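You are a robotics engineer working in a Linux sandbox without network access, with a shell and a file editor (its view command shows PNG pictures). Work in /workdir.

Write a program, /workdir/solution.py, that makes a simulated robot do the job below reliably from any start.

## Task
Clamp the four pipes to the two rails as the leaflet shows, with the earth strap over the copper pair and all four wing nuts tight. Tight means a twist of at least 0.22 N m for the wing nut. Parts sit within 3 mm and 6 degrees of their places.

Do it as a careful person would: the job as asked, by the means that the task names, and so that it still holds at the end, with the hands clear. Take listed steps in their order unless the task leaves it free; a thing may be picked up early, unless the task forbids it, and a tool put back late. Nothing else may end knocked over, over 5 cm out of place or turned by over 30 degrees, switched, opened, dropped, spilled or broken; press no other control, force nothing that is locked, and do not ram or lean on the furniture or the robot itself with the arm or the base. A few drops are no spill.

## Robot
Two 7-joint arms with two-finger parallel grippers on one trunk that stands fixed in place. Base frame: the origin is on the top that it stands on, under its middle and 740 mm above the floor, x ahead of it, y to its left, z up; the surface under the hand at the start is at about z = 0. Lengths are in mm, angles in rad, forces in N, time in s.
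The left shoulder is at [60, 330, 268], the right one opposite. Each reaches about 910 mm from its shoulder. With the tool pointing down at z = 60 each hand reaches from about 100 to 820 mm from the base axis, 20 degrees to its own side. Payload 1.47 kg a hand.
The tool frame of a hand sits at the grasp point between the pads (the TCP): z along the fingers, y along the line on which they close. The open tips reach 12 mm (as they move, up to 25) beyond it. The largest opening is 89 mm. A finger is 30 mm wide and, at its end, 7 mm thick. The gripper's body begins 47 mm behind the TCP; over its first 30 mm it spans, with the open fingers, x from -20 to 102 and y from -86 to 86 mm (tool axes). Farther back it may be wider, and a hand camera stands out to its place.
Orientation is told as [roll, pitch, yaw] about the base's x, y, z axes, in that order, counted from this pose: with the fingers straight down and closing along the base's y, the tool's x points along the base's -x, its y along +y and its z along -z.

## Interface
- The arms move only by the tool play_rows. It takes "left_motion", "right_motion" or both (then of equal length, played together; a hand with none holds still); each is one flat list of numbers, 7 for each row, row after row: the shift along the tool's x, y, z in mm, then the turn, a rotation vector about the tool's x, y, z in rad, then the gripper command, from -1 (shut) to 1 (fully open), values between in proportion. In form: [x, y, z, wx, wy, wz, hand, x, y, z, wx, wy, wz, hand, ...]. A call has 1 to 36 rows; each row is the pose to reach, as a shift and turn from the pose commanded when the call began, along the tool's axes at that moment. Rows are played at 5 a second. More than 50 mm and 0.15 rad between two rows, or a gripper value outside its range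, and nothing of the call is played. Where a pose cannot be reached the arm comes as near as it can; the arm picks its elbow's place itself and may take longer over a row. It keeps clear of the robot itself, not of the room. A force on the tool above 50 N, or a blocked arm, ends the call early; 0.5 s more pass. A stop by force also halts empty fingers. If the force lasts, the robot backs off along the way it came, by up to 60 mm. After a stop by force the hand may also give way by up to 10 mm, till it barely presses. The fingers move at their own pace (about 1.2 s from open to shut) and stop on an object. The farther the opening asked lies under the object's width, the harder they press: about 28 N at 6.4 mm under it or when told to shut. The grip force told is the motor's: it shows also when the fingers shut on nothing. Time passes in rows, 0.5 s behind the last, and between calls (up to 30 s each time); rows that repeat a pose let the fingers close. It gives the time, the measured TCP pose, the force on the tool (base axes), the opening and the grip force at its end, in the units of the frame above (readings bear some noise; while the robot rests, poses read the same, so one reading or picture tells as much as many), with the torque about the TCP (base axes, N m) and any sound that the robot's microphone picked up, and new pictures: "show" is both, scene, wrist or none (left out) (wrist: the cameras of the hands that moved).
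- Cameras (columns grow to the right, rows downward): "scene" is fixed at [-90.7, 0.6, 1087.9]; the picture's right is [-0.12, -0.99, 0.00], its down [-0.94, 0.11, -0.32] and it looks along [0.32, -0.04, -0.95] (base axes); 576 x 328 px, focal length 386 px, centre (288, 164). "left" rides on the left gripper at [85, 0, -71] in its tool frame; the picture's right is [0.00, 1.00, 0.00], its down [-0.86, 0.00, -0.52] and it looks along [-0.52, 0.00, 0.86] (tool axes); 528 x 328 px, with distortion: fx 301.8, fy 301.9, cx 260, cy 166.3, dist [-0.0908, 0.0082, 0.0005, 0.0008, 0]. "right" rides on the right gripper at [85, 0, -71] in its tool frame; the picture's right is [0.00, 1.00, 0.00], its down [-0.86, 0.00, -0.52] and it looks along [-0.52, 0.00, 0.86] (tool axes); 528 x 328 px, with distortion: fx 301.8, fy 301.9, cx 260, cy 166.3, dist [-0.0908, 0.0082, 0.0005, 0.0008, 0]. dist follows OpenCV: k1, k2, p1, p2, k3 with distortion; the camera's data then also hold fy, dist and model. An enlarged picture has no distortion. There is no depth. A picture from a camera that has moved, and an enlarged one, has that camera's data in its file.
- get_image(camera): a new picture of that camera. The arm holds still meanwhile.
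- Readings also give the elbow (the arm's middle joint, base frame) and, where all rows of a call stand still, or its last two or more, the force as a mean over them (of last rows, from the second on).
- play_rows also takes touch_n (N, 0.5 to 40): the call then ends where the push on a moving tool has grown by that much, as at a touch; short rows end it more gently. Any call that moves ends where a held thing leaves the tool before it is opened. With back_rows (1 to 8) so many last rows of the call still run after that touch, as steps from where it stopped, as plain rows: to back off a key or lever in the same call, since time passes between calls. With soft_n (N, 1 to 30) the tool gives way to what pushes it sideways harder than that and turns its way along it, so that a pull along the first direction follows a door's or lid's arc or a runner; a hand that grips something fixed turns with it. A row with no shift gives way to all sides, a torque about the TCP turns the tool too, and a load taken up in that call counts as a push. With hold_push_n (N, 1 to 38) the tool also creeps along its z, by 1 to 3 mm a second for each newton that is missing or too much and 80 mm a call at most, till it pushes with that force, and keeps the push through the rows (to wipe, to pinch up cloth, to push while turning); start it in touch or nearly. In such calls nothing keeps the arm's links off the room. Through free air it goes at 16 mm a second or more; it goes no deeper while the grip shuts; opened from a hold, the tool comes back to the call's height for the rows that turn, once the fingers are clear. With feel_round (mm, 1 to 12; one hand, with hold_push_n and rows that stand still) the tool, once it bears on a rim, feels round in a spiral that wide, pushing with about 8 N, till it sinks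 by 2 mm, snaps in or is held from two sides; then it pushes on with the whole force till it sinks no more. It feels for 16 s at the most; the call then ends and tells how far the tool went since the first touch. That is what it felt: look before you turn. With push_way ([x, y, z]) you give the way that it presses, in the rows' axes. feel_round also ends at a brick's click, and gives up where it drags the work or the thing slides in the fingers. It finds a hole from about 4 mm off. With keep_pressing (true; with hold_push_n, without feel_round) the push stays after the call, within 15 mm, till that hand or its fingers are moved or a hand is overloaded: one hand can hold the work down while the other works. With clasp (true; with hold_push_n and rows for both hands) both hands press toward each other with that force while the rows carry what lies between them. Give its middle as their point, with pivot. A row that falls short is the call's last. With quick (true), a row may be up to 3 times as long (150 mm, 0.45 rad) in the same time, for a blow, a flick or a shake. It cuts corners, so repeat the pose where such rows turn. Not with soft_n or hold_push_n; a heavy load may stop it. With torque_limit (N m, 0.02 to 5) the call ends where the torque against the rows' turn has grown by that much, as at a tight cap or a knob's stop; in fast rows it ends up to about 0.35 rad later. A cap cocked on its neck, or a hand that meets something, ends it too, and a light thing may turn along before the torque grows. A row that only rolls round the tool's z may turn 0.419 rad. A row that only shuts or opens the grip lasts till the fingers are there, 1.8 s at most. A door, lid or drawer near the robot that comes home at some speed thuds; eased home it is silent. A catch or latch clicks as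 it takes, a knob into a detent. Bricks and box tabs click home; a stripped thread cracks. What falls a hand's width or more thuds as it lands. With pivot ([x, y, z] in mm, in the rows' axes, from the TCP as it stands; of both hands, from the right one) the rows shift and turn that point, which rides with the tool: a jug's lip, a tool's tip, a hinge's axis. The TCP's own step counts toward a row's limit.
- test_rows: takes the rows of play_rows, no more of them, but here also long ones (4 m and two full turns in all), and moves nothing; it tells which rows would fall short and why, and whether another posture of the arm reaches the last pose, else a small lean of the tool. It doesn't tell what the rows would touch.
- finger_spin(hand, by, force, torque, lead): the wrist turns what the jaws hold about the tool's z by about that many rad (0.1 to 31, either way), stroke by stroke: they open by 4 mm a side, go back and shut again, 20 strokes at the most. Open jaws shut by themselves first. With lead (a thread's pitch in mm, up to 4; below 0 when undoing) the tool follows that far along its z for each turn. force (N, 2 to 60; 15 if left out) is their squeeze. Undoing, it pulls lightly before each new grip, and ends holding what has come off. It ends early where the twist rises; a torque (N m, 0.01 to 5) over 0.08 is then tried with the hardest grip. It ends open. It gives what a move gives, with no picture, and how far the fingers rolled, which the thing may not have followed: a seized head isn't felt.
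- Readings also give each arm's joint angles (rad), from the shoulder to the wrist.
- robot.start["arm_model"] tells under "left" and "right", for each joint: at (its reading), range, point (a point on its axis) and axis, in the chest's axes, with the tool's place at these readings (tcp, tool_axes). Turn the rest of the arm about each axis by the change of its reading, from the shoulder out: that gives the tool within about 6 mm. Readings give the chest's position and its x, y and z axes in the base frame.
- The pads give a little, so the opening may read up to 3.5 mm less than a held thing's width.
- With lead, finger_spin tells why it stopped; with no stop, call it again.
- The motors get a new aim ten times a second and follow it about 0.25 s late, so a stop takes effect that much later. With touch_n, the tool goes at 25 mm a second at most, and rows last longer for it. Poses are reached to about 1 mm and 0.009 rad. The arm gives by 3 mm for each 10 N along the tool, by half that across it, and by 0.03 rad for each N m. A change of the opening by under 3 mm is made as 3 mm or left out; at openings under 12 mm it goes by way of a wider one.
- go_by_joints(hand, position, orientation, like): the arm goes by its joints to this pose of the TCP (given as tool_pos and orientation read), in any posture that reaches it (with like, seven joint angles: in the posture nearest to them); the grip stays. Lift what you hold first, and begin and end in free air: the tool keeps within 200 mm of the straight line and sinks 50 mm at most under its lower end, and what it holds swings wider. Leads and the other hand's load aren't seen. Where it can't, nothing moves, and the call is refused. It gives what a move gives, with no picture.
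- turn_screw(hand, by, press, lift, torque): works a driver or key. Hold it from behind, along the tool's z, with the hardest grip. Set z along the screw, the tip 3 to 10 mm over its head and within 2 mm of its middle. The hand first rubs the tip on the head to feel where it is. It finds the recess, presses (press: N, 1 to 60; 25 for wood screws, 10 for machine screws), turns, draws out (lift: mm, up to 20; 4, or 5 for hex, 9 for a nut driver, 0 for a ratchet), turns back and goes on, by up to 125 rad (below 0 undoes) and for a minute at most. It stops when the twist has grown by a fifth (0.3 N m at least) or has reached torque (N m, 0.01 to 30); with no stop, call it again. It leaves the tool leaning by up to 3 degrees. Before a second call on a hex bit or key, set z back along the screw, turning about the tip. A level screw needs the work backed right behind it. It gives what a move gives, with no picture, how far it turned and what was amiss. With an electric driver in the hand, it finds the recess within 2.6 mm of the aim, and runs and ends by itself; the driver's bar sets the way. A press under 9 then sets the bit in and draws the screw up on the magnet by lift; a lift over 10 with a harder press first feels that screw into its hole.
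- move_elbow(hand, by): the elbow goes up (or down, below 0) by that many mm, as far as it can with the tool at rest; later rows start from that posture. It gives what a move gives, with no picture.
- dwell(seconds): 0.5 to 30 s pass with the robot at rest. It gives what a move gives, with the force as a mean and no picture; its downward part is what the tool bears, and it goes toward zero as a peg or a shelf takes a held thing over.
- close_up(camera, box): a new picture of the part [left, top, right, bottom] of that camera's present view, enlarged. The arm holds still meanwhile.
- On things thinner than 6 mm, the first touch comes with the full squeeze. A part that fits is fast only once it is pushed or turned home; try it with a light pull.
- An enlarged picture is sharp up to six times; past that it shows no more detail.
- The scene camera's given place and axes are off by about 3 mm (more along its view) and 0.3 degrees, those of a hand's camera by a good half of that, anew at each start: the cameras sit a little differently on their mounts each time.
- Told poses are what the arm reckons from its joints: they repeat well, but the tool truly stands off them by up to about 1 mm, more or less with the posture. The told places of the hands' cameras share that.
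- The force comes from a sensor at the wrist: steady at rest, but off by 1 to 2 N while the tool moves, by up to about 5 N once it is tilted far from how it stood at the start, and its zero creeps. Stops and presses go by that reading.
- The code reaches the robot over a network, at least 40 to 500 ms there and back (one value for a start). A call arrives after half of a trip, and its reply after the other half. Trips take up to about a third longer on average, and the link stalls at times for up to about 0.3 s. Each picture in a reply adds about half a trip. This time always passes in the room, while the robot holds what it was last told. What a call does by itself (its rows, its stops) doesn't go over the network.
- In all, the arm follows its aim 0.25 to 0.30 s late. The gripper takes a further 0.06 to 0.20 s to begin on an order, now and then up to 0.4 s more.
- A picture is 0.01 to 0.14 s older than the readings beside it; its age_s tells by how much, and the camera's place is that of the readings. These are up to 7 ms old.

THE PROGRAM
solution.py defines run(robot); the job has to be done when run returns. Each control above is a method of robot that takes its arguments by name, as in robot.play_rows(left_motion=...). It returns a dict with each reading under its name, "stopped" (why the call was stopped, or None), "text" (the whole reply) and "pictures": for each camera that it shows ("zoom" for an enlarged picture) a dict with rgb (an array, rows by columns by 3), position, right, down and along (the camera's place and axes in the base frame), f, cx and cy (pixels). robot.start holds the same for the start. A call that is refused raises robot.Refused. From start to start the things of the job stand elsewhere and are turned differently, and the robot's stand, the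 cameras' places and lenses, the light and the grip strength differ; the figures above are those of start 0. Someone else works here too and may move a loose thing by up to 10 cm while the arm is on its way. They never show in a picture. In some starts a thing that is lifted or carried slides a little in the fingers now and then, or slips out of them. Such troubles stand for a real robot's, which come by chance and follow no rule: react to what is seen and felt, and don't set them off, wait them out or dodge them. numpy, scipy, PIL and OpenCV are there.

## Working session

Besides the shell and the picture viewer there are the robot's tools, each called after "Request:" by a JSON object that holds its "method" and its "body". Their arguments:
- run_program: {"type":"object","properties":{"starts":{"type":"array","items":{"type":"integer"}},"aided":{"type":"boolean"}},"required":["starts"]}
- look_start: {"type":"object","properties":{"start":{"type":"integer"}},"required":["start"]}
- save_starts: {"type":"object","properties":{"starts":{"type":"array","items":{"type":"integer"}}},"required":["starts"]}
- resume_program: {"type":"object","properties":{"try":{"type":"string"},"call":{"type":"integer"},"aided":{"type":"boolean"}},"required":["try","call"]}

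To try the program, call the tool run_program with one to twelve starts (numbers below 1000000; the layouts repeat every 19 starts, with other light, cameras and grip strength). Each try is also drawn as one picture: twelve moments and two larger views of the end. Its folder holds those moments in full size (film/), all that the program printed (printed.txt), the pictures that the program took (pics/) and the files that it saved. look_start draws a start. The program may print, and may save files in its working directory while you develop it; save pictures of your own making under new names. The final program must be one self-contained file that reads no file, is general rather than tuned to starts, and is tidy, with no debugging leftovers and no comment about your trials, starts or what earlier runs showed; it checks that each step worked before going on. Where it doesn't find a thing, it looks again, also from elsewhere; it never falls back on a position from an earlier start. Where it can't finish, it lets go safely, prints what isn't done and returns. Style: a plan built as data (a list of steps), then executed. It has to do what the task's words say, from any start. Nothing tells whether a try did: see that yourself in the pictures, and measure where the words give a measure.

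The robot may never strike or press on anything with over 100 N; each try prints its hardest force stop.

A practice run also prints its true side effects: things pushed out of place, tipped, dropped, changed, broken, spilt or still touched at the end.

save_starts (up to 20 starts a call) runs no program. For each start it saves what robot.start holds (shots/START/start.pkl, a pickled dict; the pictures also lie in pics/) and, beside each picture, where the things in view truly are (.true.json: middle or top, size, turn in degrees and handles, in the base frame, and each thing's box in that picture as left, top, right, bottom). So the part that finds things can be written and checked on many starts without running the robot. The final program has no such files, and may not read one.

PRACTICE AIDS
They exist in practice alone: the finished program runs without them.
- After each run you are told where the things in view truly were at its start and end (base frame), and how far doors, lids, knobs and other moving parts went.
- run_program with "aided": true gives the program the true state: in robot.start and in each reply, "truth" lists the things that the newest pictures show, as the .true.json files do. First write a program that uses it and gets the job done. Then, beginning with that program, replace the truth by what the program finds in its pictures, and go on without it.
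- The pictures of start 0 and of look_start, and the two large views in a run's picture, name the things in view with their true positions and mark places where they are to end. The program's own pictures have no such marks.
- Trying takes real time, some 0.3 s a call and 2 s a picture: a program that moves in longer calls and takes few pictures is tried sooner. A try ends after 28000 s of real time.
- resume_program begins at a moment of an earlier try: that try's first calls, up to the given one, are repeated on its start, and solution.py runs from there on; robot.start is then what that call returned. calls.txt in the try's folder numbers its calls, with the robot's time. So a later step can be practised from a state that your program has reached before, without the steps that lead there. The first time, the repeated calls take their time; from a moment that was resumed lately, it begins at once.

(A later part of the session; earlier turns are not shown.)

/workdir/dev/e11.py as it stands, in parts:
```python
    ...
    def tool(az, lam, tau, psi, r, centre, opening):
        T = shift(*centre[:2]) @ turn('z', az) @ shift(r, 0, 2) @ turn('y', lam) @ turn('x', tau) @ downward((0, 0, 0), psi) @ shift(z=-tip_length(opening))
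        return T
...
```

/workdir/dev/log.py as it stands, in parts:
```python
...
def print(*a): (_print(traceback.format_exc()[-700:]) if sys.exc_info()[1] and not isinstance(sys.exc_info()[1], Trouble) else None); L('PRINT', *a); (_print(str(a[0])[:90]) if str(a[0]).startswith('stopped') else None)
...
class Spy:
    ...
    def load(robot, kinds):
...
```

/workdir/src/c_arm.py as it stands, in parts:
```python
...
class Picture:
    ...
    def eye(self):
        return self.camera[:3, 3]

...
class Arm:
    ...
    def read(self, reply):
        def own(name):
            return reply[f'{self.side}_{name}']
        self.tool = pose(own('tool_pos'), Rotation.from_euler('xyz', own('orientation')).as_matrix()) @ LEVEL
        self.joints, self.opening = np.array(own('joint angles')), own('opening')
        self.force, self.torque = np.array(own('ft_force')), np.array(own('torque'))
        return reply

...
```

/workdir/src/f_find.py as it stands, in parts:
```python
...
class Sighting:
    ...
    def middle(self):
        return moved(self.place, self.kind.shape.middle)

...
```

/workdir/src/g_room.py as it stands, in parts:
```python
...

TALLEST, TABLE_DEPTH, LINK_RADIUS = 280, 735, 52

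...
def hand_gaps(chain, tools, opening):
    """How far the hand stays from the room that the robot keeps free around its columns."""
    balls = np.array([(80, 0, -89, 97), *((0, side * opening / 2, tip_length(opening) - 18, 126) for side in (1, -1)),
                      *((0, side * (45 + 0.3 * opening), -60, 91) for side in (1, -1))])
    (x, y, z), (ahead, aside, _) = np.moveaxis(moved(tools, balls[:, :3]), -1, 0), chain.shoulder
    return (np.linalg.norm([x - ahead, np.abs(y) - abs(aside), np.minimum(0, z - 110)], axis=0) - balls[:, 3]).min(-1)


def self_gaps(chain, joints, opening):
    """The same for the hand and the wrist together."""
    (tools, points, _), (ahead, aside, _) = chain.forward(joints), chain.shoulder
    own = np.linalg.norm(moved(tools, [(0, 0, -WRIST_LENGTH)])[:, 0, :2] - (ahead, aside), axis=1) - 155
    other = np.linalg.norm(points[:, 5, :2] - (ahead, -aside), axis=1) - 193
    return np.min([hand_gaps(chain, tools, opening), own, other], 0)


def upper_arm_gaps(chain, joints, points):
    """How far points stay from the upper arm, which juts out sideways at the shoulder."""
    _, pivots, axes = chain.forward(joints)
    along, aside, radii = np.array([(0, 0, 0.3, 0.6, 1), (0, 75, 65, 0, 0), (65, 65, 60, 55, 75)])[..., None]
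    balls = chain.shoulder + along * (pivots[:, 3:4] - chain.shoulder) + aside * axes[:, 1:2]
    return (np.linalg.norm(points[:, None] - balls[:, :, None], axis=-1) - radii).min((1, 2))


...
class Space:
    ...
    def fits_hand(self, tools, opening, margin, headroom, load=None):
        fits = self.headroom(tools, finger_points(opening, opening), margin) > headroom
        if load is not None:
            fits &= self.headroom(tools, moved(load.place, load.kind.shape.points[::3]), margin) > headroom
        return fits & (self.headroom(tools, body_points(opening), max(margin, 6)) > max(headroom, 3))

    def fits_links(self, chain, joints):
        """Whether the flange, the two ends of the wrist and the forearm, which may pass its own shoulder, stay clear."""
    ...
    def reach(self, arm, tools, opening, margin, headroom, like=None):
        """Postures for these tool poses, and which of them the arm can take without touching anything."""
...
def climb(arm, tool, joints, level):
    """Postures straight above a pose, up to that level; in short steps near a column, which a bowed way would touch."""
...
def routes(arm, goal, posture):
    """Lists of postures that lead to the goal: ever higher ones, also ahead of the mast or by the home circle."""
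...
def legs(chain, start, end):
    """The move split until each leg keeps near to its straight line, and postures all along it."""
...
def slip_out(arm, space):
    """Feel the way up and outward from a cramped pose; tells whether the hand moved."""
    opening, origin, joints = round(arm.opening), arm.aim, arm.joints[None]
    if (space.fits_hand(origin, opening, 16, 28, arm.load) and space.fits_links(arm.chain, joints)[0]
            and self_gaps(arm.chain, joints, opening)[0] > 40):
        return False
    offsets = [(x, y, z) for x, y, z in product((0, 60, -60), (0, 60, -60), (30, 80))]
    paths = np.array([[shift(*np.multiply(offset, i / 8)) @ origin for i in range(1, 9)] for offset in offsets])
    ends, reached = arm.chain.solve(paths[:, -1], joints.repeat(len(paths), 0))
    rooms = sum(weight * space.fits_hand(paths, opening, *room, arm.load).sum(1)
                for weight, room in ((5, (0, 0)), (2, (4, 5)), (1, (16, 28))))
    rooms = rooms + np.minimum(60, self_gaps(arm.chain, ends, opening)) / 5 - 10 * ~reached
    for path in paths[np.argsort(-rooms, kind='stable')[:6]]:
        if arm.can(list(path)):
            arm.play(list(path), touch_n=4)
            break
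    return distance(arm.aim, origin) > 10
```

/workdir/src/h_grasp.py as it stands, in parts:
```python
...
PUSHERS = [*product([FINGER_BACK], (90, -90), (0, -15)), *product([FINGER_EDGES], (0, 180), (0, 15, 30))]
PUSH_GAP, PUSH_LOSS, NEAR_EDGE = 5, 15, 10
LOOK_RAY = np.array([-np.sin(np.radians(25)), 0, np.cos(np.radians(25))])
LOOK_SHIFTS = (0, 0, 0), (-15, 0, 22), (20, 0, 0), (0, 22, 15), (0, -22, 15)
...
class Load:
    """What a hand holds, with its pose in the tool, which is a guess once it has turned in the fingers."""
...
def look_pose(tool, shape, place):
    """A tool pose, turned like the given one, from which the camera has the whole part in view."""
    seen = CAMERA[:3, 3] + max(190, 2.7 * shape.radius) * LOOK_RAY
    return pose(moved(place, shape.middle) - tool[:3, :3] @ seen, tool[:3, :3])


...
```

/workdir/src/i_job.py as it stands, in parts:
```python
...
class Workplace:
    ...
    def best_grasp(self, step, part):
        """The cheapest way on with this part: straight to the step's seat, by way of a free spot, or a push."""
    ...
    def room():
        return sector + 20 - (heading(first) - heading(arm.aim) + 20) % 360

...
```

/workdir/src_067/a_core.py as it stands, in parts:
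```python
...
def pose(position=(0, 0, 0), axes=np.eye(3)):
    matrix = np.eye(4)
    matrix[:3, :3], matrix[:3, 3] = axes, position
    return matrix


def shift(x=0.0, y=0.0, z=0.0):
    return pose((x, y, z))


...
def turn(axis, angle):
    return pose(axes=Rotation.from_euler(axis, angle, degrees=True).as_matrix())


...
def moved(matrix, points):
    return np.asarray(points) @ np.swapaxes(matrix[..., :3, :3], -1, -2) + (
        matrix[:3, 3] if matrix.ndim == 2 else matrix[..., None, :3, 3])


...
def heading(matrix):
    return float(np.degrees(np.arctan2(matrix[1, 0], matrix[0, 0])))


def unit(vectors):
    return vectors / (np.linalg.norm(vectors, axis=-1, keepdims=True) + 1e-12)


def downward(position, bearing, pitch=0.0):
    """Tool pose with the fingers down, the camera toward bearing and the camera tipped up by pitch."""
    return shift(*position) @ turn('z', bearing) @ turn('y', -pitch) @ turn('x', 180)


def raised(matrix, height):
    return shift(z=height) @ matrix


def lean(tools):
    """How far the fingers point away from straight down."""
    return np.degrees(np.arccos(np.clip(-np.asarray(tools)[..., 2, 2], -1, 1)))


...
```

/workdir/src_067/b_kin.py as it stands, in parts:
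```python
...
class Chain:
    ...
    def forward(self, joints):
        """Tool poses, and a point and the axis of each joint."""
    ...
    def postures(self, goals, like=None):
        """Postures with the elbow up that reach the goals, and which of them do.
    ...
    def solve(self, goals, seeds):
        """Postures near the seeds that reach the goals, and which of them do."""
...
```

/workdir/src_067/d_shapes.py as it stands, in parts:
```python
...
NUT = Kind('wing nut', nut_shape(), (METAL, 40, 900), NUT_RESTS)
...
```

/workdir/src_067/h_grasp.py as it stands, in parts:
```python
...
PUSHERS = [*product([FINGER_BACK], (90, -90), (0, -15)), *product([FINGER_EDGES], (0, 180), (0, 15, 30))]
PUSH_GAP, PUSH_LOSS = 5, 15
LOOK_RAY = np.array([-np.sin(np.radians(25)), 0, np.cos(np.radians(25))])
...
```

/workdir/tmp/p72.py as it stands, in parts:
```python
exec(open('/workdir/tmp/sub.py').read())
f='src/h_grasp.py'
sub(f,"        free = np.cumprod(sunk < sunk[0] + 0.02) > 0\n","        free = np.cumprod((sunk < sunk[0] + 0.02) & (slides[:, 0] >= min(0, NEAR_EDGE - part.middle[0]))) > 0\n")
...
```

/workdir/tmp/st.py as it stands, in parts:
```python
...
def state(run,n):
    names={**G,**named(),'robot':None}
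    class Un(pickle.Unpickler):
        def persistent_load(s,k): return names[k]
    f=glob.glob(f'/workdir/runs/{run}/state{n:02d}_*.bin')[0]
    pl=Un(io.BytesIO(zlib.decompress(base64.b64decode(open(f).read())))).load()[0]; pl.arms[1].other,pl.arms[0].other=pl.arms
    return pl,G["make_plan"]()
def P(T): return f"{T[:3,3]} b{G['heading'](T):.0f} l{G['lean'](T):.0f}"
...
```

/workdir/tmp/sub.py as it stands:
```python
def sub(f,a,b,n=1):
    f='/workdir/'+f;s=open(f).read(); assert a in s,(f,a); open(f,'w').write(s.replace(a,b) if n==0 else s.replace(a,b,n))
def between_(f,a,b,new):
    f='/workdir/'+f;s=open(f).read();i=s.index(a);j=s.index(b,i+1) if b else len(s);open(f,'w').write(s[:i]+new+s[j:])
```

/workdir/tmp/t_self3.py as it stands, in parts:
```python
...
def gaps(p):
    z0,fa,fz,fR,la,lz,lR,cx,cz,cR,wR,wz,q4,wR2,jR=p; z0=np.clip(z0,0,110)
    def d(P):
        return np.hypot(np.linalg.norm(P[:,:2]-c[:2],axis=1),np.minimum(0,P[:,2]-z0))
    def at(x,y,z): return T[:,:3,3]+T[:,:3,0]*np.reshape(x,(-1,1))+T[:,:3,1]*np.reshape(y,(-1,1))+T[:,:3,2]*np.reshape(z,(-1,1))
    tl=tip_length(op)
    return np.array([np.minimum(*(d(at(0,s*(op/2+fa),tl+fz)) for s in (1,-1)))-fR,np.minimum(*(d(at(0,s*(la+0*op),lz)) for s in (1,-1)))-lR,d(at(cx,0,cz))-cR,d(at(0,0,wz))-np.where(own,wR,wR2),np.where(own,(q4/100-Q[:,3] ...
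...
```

```bash
cd /workdir/tmp; cat > t1.py <<'E'
from st import *
place,plan=state('070_start160',0)
arm=place.arms[1]; place.detours=Counter()
part=min(place.room.loose,key=lambda p:np.linalg.norm(p.middle[:2]-(41,-230)))
step=next(s for s in plan if s.kind is NUT)
g=place.best_grasp(step,part); print(P(g.tool),g.posture.round(2).tolist(),g.cost)
place.room.loose.remove(part)
arm.load=Load(NUT,g.held,g.grip); arm.opening=38.9
space=place.room.space()
def diag(T,seed):
    arm.aim=arm.tool=T; arm.joints=arm.chain.solve([T],[seed])[0][0]
    print('from',P(T),arm.joints.round(2).tolist())
    goal=downward((480,-489,80),-60); posture=arm.chain.postures(goal)[0][0]
    for route in routes(arm,goal,posture):
        pieces=[legs(arm.chain,a,b) for a,b in zip([arm.joints,*route],route)]
        joints=np.concatenate([p[1] for p in pieces]); tools=arm.chain.forward(joints)[0]
        fh=space.fits_hand(tools,39,4,5,arm.load); fl=space.fits_links(arm.chain,joints); gaps=hand_gaps(arm.chain,tools,39)
        pts=moved(tools@arm.load.place,NUT.shape.points[::5]); ua=upper_arm_gaps(arm.chain,joints,pts)
        print(len(route),len(joints),'hand',(~fh).sum(),'links',(~fl).sum(),np.flatnonzero(~fl)[:3],'gaps',gaps.min().round(),gaps[0].round(),gaps.argmin(),'ua',ua.min().round(), tools[gaps.argmin(),:3,3])
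diag(g.tool@shift(z=-47),g.posture)
diag(downward((-44,-149,100),141,0)@pose(axes=np.eye(3)) if 0 else pose((-44,-149,100),g.tool[:3,:3]),g.posture)
diag(pose((-104,-209,130),g.tool[:3,:3]),[2.283, -0.321, 0.215, 2.649, 0.065, 1.33, -0.038])
E
python3 t1.py; grep -n "COLUMN\|MAST" ../src/d_shapes.py
```

```text
[  34.  -224.4   29.3] b142 l30 [2.12, -0.37, 0.0, 3.09, -0.22, 0.93, -0.18] 17.59442711075674
from [  15.6 -209.8   70. ] b142 l30 [2.17, -0.48, 0.0, 2.99, -0.16, 1.14, -0.19]
1 87 hand 13 links 12 [ 9 10 11] gaps -1.0 -1.0 0 ua 173.0 [  15.6 -209.8   70. ]
1 87 hand 13 links 12 [ 9 10 11] gaps -1.0 -1.0 0 ua 173.0 [  15.6 -209.8   70. ]
3 103 hand 6 links 12 [19 20 21] gaps -10.0 -1.0 9 ua 131.0 [  15.6 -209.8  120. ]
4 118 hand 6 links 12 [28 29 30] gaps -10.0 -1.0 18 ua 92.0 [  15.6 -209.8  170. ]
6 168 hand 0 links 2 [70 71] gaps -10.0 -1.0 18 ua 92.0 [  15.6 -209.8  170. ]
6 141 hand 17 links 20 [24 25 26] gaps -10.0 -1.0 18 ua 92.0 [  15.6 -209.8  170. ]
4 132 hand 6 links 12 [36 37 38] gaps -10.0 -1.0 26 ua 56.0 [  15.6 -209.8  230. ]
6 181 hand 0 links 0 [] gaps -10.0 -1.0 26 ua 56.0 [  15.6 -209.8  230. ]
6 150 hand 17 links 19 [33 34 35] gaps -10.0 -1.0 26 ua 56.0 [  15.6 -209.8  230. ]
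5 147 hand 6 links 12 [44 45 46] gaps -10.0 -1.0 34 ua 42.0 [  15.6 -209.8  300. ]
7 196 hand 0 links 0 [] gaps -10.0 -1.0 34 ua 42.0 [  15.6 -209.8  300. ]
7 161 hand 17 links 20 [41 42 43] gaps -10.0 -1.0 34 ua 42.0 [  15.6 -209.8  300. ]
5 161 hand 7 links 13 [52 53 54] gaps -10.0 -1.0 42 ua 44.0 [  15.6 -209.8  360. ]
7 210 hand 0 links 0 [] gaps -10.0 -1.0 42 ua 44.0 [  15.6 -209.8  360. ]
7 170 hand 17 links 20 [49 50 51] gaps -10.0 -1.0 42 ua 44.0 [  15.6 -209.8  360. ]
from [ -44. -149.  100.] b142 l30 [2.22, -0.24, 0.0, 2.69, -0.13, 1.21, -0.17]
1 89 hand 30 links 25 [0 1 2] gaps 74.0 74.0 0 ua 198.0 [ -44. -149.  100.]
1 89 hand 30 links 25 [0 1 2] gaps 74.0 74.0 0 ua 198.0 [ -44. -149.  100.]
3 100 hand 26 links 29 [0 1 2] gaps 73.0 74.0 4 ua 184.0 [ -44. -149.  120.]
3 111 hand 27 links 36 [0 1 2] gaps 73.0 74.0 10 ua 155.0 [ -44. -149.  170.]
5 148 hand 30 links 34 [0 1 2] gaps 70.0 74.0 32 ua 155.0 [  58.8 -118.1  169.4]
5 133 hand 26 links 36 [0 1 2] gaps 69.0 74.0 38 ua 155.0 [119.3  79.6 275.9]
3 123 hand 37 links 42 [0 1 2] gaps 73.0 74.0 16 ua 131.0 [ -44. -149.  230.]
5 159 hand 40 links 39 [0 1 2] gaps 70.0 74.0 37 ua 131.0 [  56.3 -118.   228.3]
5 141 hand 37 links 42 [0 1 2] gaps 73.0 74.0 44 ua 131.0 [118.   74.6 297.4]
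3 137 hand 44 links 49 [0 1 2] gaps 73.0 74.0 23 ua 122.0 [ -44. -149.  300.]
5 173 hand 47 links 46 [0 1 2] gaps 70.0 74.0 43 ua 122.0 [  51.4 -117.9  297.2]
5 151 hand 45 links 50 [0 1 2] gaps 73.0 74.0 23 ua 122.0 [ -44. -149.  300.]
3 148 hand 50 links 55 [0 1 2] gaps 73.0 74.0 29 ua 133.0 [ -44. -149.  360.]
5 184 hand 53 links 52 [0 1 2] gaps 71.0 74.0 49 ua 133.0 [  51.7 -117.5  356.5]
5 158 hand 51 links 56 [0 1 2] gaps 73.0 74.0 29 ua 133.0 [ -44. -149.  360.]
from [-104. -209.  130.] b142 l30 [2.28, -0.32, 0.22, 2.65, 0.06, 1.33, -0.04]
1 90 hand 33 links 26 [6 7 8] gaps 75.0 75.0 0 ua 172.0 [-104. -209.  130.]
1 90 hand 33 links 26 [6 7 8] gaps 75.0 75.0 0 ua 172.0 [-104. -209.  130.]
2 96 hand 26 links 26 [6 7 8] gaps 75.0 75.0 0 ua 172.0 [-104. -209.  130.]
3 108 hand 24 links 26 [13 14 15] gaps 75.0 75.0 0 ua 148.0 [-104. -209.  130.]
5 175 hand 0 links 23 [19 20 21] gaps 31.0 75.0 71 ua 124.0 [ 190. -209.  170.]
5 130 hand 19 links 24 [11 12 13] gaps 56.0 75.0 36 ua 148.0 [ 93.9  90.6 282.2]
3 121 hand 24 links 26 [20 21 22] gaps 75.0 75.0 0 ua 121.0 [-104. -209.  130.]
5 191 hand 0 links 18 [25 26 27] gaps 31.0 75.0 79 ua 93.0 [ 190. -209.  230.]
5 139 hand 20 links 24 [18 19 20] gaps 61.0 75.0 43 ua 121.0 [ 95.5  85.6 301.8]
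3 134 hand 23 links 25 [27 28 29] gaps 75.0 75.0 20 ua 110.0 [-104. -209.  300.]
5 208 hand 0 links 19 [32 33 34] gaps 31.0 75.0 87 ua 76.0 [ 190. -209.  300.]
5 147 hand 19 links 23 [25 26 27] gaps 65.0 75.0 49 ua 110.0 [ 94.1  81.3 322.1]
3 143 hand 24 links 26 [31 32 33] gaps 75.0 75.0 0 ua 120.0 [-104. -209.  130.]
5 220 hand 1 links 19 [37 38 39] gaps 31.0 75.0 93 ua 86.0 [ 190. -209.  360.]
5 152 hand 19 links 22 [30 31 32] gaps 65.0 75.0 53 ua 120.0 [ 92.4  79.7 338.8]
221:COLUMN = Shape([lathe([(63, 0), (63, 10)], METAL), lathe([(50, 10), (50, 330)], METAL)], 100)
222:MAST = Shape([lathe([(47, 0), (47, 105)], METAL), lathe([(35, 105), (35, 700)], DARK, turn('y', -12))], 100)
```

View /workdir/runs/070_start160/film.png

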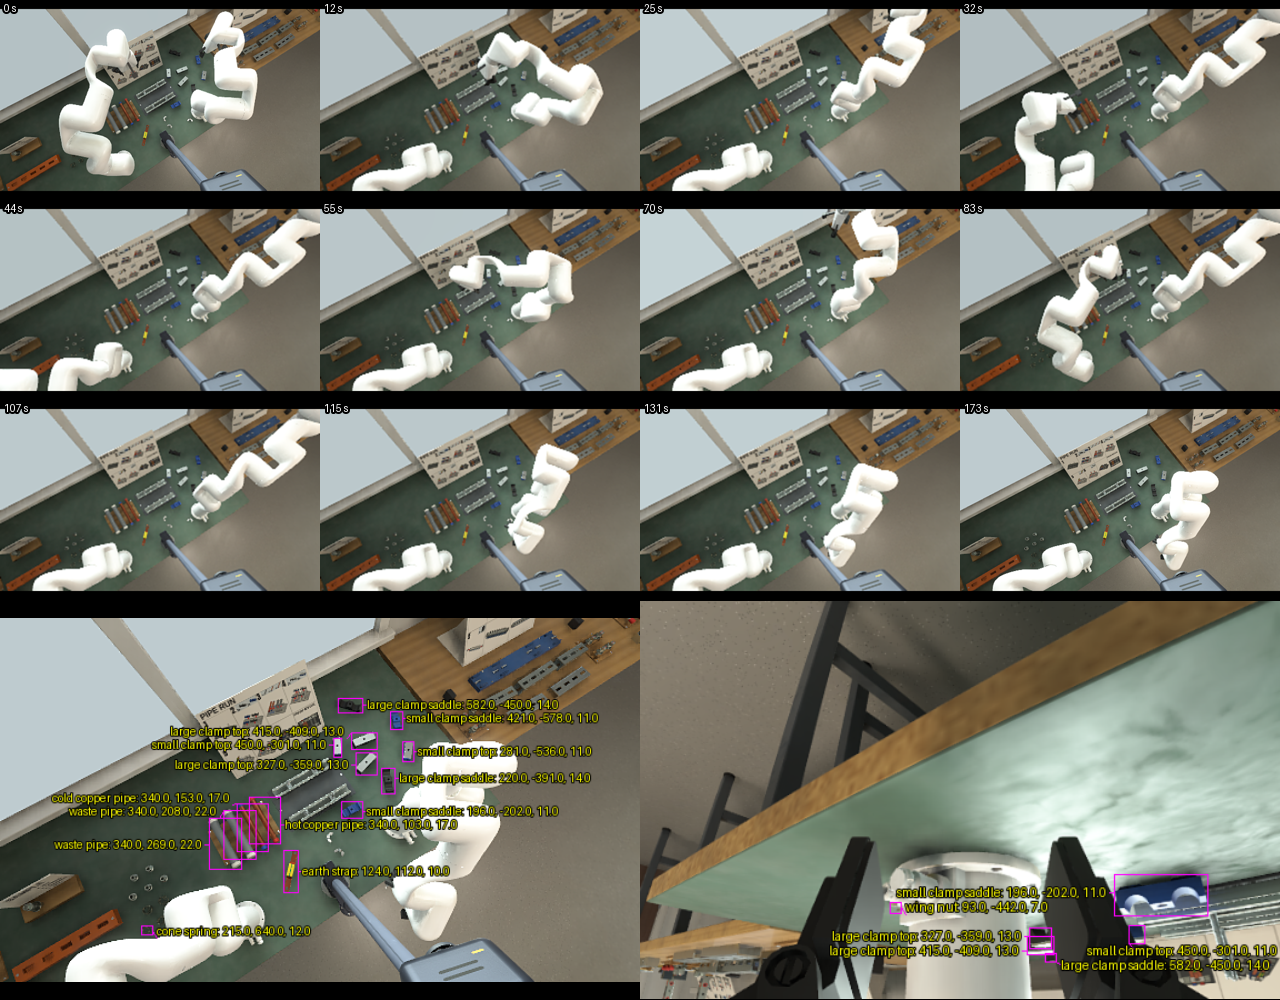

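```bash
cd /workdir/tmp; nproc; cat > wayout.py <<'E'
"""ways in and out for best grasps of nuts near the columns"""
from st import *
import sys,os,copy
from multiprocessing import Pool
def has_way(arm,space,goal,posture):
    G=sys.modules['__main__'].__dict__
    f0,s0=G['follow'],G['slip_out']
    G['follow']=lambda a,stops,g: True
    G['slip_out']=lambda a,s: False
    try: return G['travel'](arm,space,goal,posture)
    finally: G['follow'],G['slip_out']=f0,s0
def one(seed):
    r=np.random.default_rng(seed)
    place,plan=state('070_start160',0); place.detours=Counter()
    step=next(s for s in plan if s.kind is NUT)
    part=min(place.room.loose,key=lambda p:np.linalg.norm(p.middle[:2]-(41,-230)))
    place.room.loose=[part]
    side=r.choice((1,-1)); a=np.radians(r.uniform(-115,115)); rad=r.uniform(92,150)
    at=np.array([60+rad*np.cos(a),side*330+rad*np.sin(a),0])
    part.place=shift(*at)@turn('z',r.uniform(0,360))@shift(*-part.middle*(1,1,0))@part.place
    for arm in place.arms: arm.aim=arm.tool=arm.parking; arm.joints=arm.chain.postures(arm.aim)[0][0]
    g=place.best_grasp(step,part)
    tag=f'{seed} {at[:2].round()} r{rad:.0f} '
    if g is None: return tag+'NONE'
    arm=g.arm; arm.opening=g.grip.opening
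    looks=np.array([look_pose(g.tool,NUT.shape,part.place)@shift(*o) for o in LOOK_SHIFTS])
    js,able=place.room.space(without=part).reach(arm,looks,g.grip.opening,6,8,np.tile(g.posture,(len(looks),1)))
    space=place.room.space()
    win=any(has_way(arm,space,l,j) for l,j in list(zip(looks[able],js[able]))[:3])
    place.room.loose=[]; space=place.room.space()
    if g.held is None: T=raised(shift(*g.push)@g.tool,45); arm.opening=50
    else: T=g.tool@shift(z=-g.grip.bite-30); arm.load=Load(NUT,g.held,g.grip); arm.opening=g.grip.width
    arm.aim=arm.tool=T; arm.joints=arm.chain.solve([T],[g.posture])[0][0]
    goal=downward((440,np.sign(arm.chain.shoulder[1])*480,120),0)
    wout=has_way(arm,space,goal,arm.chain.postures(goal)[0][0])
    return tag+f"{arm.side[0]} {'push' if g.held is None else 'pick'} b{heading(g.tool):.0f} l{lean(g.tool):.0f} j1 {g.posture[0]:.1f} c{g.cost:.0f} "+('' if win else 'NOIN ')+('' if wout else 'NOOUT')
if __name__=='__main__':
    with Pool(os.cpu_count()) as p: out=p.map(one,range(int(sys.argv[1])),1)
    print('\n'.join(o for o in out if 'NO' in o)); print(len(out), sum('NOIN' in o for o in out), sum('NOOUT' in o for o in out), sum('NONE' in o for o in out))
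E
time OMP_NUM_THREADS=1 python3 wayout.py 120
```

```text
2
15 [  93. -223.] r112 r pick b-22 l45 j1 2.2 c22 NOIN NOOUT
19 [  45. -223.] r108 r pick b-17 l30 j1 2.3 c19 NOOUT
41 [ 107. -243.] r99 l pick b79 l10 j1 1.5 c14 NOOUT
50 [  88. -210.] r124 l pick b132 l10 j1 1.6 c13 NOOUT
53 [ 131. -244.] r111 l pick b-62 l30 j1 1.4 c17 NOOUT
66 [ 129. -263.] r96 l pick b6 l30 j1 1.3 c18 NOOUT
82 [  75. -226.] r105 r pick b135 l30 j1 1.9 c18 NOOUT
87 [ 103. -237.] r102 l pick b87 l20 j1 1.5 c25 NOOUT
120 1 8 0
real	1m48.763s
user	3m32.825s
sys	0m0.507s
```

```bash
cd /workdir/tmp; cat > ed.py <<'E'
exec(open('/workdir/tmp/sub.py').read())
between_('src/g_room.py','def climb(','def routes(','''def climb(arm, tool, joints, level):
    """Postures above a pose, up to that level; near a column in short steps, which give way to it."""
    height, (ahead, aside, _) = level - tool[2, 3], arm.chain.shoulder
    if height < 15:
        return []
    count = 1 + int(height / 100) * int(hand_gaps(arm.chain, tool, arm.opening) < 30)
    outward = unit((tool[:3, 3] - (ahead, np.copysign(aside, tool[1, 3]), 0)) * (1, 1, 0))
    steps = np.array([raised(tool, height * (i + 1) / count) for i in range(count)])
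    steps[:, :3, 3] += np.outer(np.maximum(0, 4 - hand_gaps(arm.chain, steps, arm.opening)), outward)
    postures, reached = arm.chain.solve(steps, [joints] * count)
    return list(postures[reached])


''')
E
python3 ed.py; sed -i 's/range(int(sys.argv\[1\]))/eval(sys.argv[1])/' wayout.py;  OMP_NUM_THREADS=1 python3 wayout.py "[15,19,41,50,53,66,82,87]"
```

```text
15 [  93. -223.] r112 r pick b-22 l45 j1 2.2 c22 NOIN 
50 [  88. -210.] r124 l pick b132 l10 j1 1.6 c13 NOOUT
8 1 1 0
```

```bash
cd /workdir/tmp; cat > t2.py <<'E'
from wayout import *
import wayout
def diag(arm,space,goal,posture):
    print('from',P(arm.aim),arm.joints.round(2).tolist(),'to',P(goal),posture.round(2).tolist())
    for route in routes(arm,goal,posture):
        pieces=[legs(arm.chain,a,b) for a,b in zip([arm.joints,*route],route)]
        joints=np.concatenate([p[1] for p in pieces]); tools=arm.chain.forward(joints)[0]
        fh=space.fits_hand(tools,round(arm.opening),4,5,arm.load); fl=space.fits_links(arm.chain,joints); gaps=hand_gaps(arm.chain,tools,39)
        print(len(route),len(joints),'hand',(~fh).sum(),np.flatnonzero(~fh)[:1],'links',(~fl).sum(),np.flatnonzero(~fl)[:1],'gaps',gaps.min().round(),gaps[0].round(),gaps.argmin(), tools[gaps.argmin(),:3,3])
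h0=wayout.has_way
def h(arm,space,goal,posture):
    r=h0(arm,space,goal,posture)
    if not r: diag(arm,space,goal,posture)
    return r
wayout.has_way=h
print(one(int(sys.argv[1])))
E
python3 t2.py 50; python3 t2.py 15 | head -17
```

```text
from [  75.2 -194.9   73.3] b132 l10 [1.57, 0.33, 0.0, 2.14, -0.22, 0.55, -2.23] to [440. 480. 120.] b0 l0 [-0.38, -0.04, 0.0, 2.42, -0.0, 0.76, -0.38]
1 67 hand 5 [13] links 1 [0] gaps 3.0 3.0 0 [  75.2 -194.9   73.4]
1 67 hand 5 [13] links 1 [0] gaps 3.0 3.0 0 [  75.2 -194.9   73.4]
2 73 hand 0 [] links 7 [0] gaps 0.0 3.0 2 [  75.8 -192.1   92.2]
3 87 hand 0 [] links 12 [0] gaps -4.0 3.0 4 [  76.5 -194.3  112.1]
5 114 hand 0 [] links 12 [0] gaps -4.0 3.0 4 [  76.5 -194.3  112.1]
5 129 hand 0 [] links 12 [0] gaps -4.0 3.0 4 [  76.5 -194.3  112.1]
4 101 hand 0 [] links 20 [0] gaps -3.0 3.0 3 [  76.2 -193.5  102.9]
6 128 hand 0 [] links 20 [0] gaps -3.0 3.0 3 [  76.2 -193.5  102.9]
6 137 hand 0 [] links 20 [0] gaps -3.0 3.0 3 [  76.2 -193.5  102.9]
5 115 hand 0 [] links 28 [0] gaps -2.0 3.0 3 [  76.1 -193.4  101.8]
7 141 hand 0 [] links 28 [0] gaps -2.0 3.0 3 [  76.1 -193.4  101.8]
7 145 hand 0 [] links 28 [0] gaps -2.0 3.0 3 [  76.1 -193.4  101.8]
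5 127 hand 0 [] links 33 [0] gaps -4.0 3.0 3 [  76.3 -194.6  105.2]
7 152 hand 0 [] links 34 [0] gaps -4.0 3.0 3 [  76.3 -194.6  105.2]
7 153 hand 0 [] links 33 [0] gaps -4.0 3.0 3 [  76.3 -194.6  105.2]
50 [  88. -210.] r124 l pick b132 l10 j1 1.6 c13 NOOUT
from [ 150.1 -889.9  370. ] b-81 l0 [-1.41, 0.36, 0.0, 1.16, -0.0, 1.62, 0.0] to [  24.1 -194.8   75. ] b-22 l45 [2.32, -0.19, 0.0, 2.84, -0.32, 1.25, 2.93]
1 127 hand 14 [104] links 23 [99] gaps 2.0 441.0 126 [  24.1 -194.8   75. ]
1 127 hand 14 [104] links 23 [99] gaps 2.0 441.0 126 [  24.1 -194.8   75. ]
2 135 hand 15 [104] links 24 [99] gaps 2.0 441.0 134 [  24.1 -194.8   75. ]
2 142 hand 14 [105] links 25 [98] gaps 2.0 441.0 141 [  24.1 -194.8   75. ]
4 151 hand 0 [] links 11 [114] gaps 2.0 441.0 150 [  24.1 -194.8   75. ]
4 179 hand 22 [137] links 25 [135] gaps 2.0 441.0 178 [  24.1 -194.8   75. ]
3 151 hand 12 [107] links 24 [99] gaps 2.0 441.0 150 [  24.1 -194.8   75. ]
5 157 hand 0 [] links 12 [112] gaps 2.0 441.0 156 [  24.1 -194.8   75. ]
5 187 hand 21 [137] links 25 [135] gaps 2.0 441.0 186 [  24.1 -194.8   75. ]
4 161 hand 11 [108] links 24 [99] gaps 2.0 441.0 160 [  24.1 -194.8   75. ]
6 166 hand 0 [] links 11 [112] gaps 2.0 441.0 165 [  24.1 -194.8   75. ]
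6 198 hand 22 [137] links 26 [135] gaps 2.0 441.0 197 [  24.1 -194.8   75. ]
4 168 hand 11 [109] links 25 [99] gaps 2.0 441.0 167 [  24.1 -194.8   75. ]
6 173 hand 0 [] links 12 [112] gaps 2.0 441.0 172 [  24.1 -194.8   75. ]
6 204 hand 22 [137] links 26 [135] gaps 2.0 441.0 203 [  24.1 -194.8   75. ]
from [ 150.1 -889.9  370. ] b-81 l0 [-1.41, 0.36, 0.0, 1.16, -0.0, 1.62, 0.0] to [  28.7 -196.7   48.8] b-22 l45 [2.3, -0.1, 0.0, 2.86, -0.35, 1.14, 2.96]
```

```bash
cd /workdir/tmp; cat > ed.py <<'E'
exec(open('/workdir/tmp/sub.py').read())
sub('src/g_room.py',"""    offsets = [(x, y, z) for x, y, z in product((0, 60, -60), (0, 60, -60), (30, 80))]
""","""    offsets = [(x, y, z) for x, y, z in product((0, 60, -60), (0, 60, -60), (30, 80))
               if x >= min(0, NEAR_EDGE - origin[0, 3])]
""")
sub('src/g_room.py',"""self_gaps(arm.chain, ends, opening)) / 5 - 10 * ~reached
""","""self_gaps(arm.chain, ends, opening)) / 5 - 10 * ~reached
    rooms += 15 * space.fits_links(arm.chain, ends)
""")
sub('src/g_room.py',"TALLEST, TABLE_DEPTH, LINK_RADIUS = 280, 735, 52","TALLEST, NEAR_EDGE, TABLE_DEPTH, LINK_RADIUS = 280, 10, 735, 52")
sub('src/h_grasp.py',"PUSH_GAP, PUSH_LOSS, NEAR_EDGE = 5, 15, 10","PUSH_GAP, PUSH_LOSS = 5, 15")
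E
python3 ed.py; cd ..; tmp/mk.sh log e22; cut -c1-200 runs/070_start152/log.txt | grep -v "test\|play" | head -60
```

```text
2675 solution.py
[61|46] cal right [ 0.1  0.2  0.5  0.  -0.1 -0. ] [339.4 -10.6   0.3] b-0 l180
[84|59] cal left [-0.3  1.2  1.4 -0.2 -0.1 -0. ] [340.  -10.3   0.5] b-0 l180
[84|59] survey cold pipe [340. 253.] 0.97; earth strap [180. 234.] 0.89; hot pipe [340. 203.] 0.88; large saddle [ 247. -373.] 0.94; large saddle [ 175. -466.] 0.87; large top [ 374. -441.] 0.88; larg
[106|63]   NO WAY right [ -35.5 -210.3   81.6] b156 l45 from [ 149.9 -890.   370. ] b-81 l0 [-1.368, 0.36, -0.061, 1.168, 0.023, 1.616, -0.01]
[106|63]   NO WAY right [ -48.4 -204.6   67.5] b156 l45 from [ 149.9 -890.   370. ] b-81 l0 [-1.368, 0.36, -0.061, 1.168, 0.023, 1.616, -0.01]
[106|63]   NO WAY right [ -16.9 -194.4   71. ] b156 l45 from [ 149.9 -890.   370. ] b-81 l0 [-1.368, 0.36, -0.061, 1.168, 0.023, 1.616, -0.01]
[119|71] inspect wing nut [  28.1 -238.4    6.6] moved [ 1.1 -0.7 -0.2] q0.70 up-0.18 
[126|76] inspect wing nut [  28.  -237.8    6.5] moved [-0.1  0.6 -0.1] q0.71 up-0.18 
[129|78] PUSH wing nut right [  28.  -237.8    6.5] [  -4.5 -250.2   31.1] b107 l33 by [112.4  54.7   0. ] cost 27.1
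[143|84] SEARCH wing nut [ 106.9 -199.5    6.5] {}
[156|90] found [ 82. -10.] q0.83 u-0.2; [451.  27.] q0.95 u-0.2; [422. 158.] q0.92 u-0.2; [  99. -232.] q0.83 u-0.2
[160|92]   NO WAY left [  76.4 -191.7   96.8] b120 l30 from [  93.4 -123.1  223.6] b-80 l30 [1.511, -0.332, -0.01, 2.604, -0.155, 0.349, 0.236]
[170|98] inspect wing nut [  99.1 -232.6    6.1] moved [-0.3 -0.5 -0.6] q0.78 up-0.41 
[174|100] PICK wing nut left w 31.7 [  96.3 -222.7   29.8] b121 l30 cost 27.1 relay
[181|105] PRINT trouble the fingers shut on 0 mm instead of 32 mm
[185|109] PRINT trouble the wing nut isn't where it was seen
[185|109] SEARCH wing nut [  99.1 -232.6    6.1] {}
[190|113] found [ 82. -10.] q0.83 u-0.2; [451.  27.] q0.95 u-0.2; [422. 158.] q0.92 u-0.2; [ 117. -239.] q0.83 u-0.2
[200|117] inspect wing nut [ 116.1 -238.1    6.5] moved [-0.6  0.4 -0.3] q0.94 up-0.41 
[203|119] PICK wing nut left w 39 [ 117.5 -227.4   27.1] b83 l10 cost 18.2 relay
[209|124]   load [ 0.1 -0.1 -0.5 -0.2  0.2  0.1] borne 0.97 w38.9 
[214|126]   SLIPPED OUT to [ 178.5 -159.3  103.3] b83 l10
[219|129]     go_b l  [537.5 203.2 326.8] F [2.1 7.5 0. ] Tz 0.02 w 0.0 q7 2.676 ['heard: thud', 'stopped (left hand): the held thing left the tool']
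[219|129] PRINT trouble the wing nut slipped out of the fingers
[219|129] SEARCH wing nut [537.5 203.2 326.8] {}
[261|146]   perched wing nut at [197.  213.9] 4 views: [197.5 165.1  76.4] [0.9 0.1 0.5] q0.42
[293|161]   perched wing nut at [ 55. 115.] 4 views: [ 76.6 167.5  19.2] [ 0.7 -0.7 -0.1] q0.47
[325|175]   perched wing nut at [55. -0.] 4 views: [62.5 60.9 33.8] [ 1.  -0.   0.2] q0.45
[355|188]   perched wing nut at [-55. 115.] 4 views: [-63.9  65.6  34.9] [-1.  -0.2 -0. ] q0.47
[399|209]   perched wing nut at [-55.  -0.] 4 views: [-63.7  58.2  34.1] [ 1.  -0.1 -0. ] q0.47
[426|221]   perched wing nut at [  55. -115.] 4 views: [ 74.1 -63.1  28.6] [ 0.8 -0.2  0.5] q0.42
[456|236]   perched wing nut at [  5.2 690.9] 4 views: [  3.1 634.7   5.7] [-0.9 -0.5  0.1] q0.51
[480|247]   perched wing nut at [ -55. -115.] 4 views: [-67.8 -56.5  31.1] [-1.   0.2  0.2] q0.40
[592|291] found [451.  27.] q0.95 u-0.2; [421. 156.] q0.96 u-0.4; [ 83. -10.] q0.94 u-0.2; [278. 652.] q0.72 u-0.2
[592|291] PRINT RESULT wing nut [  27. -238.    7.] 4 508
[595|292] END cpu 131.608497043 rss 358
```

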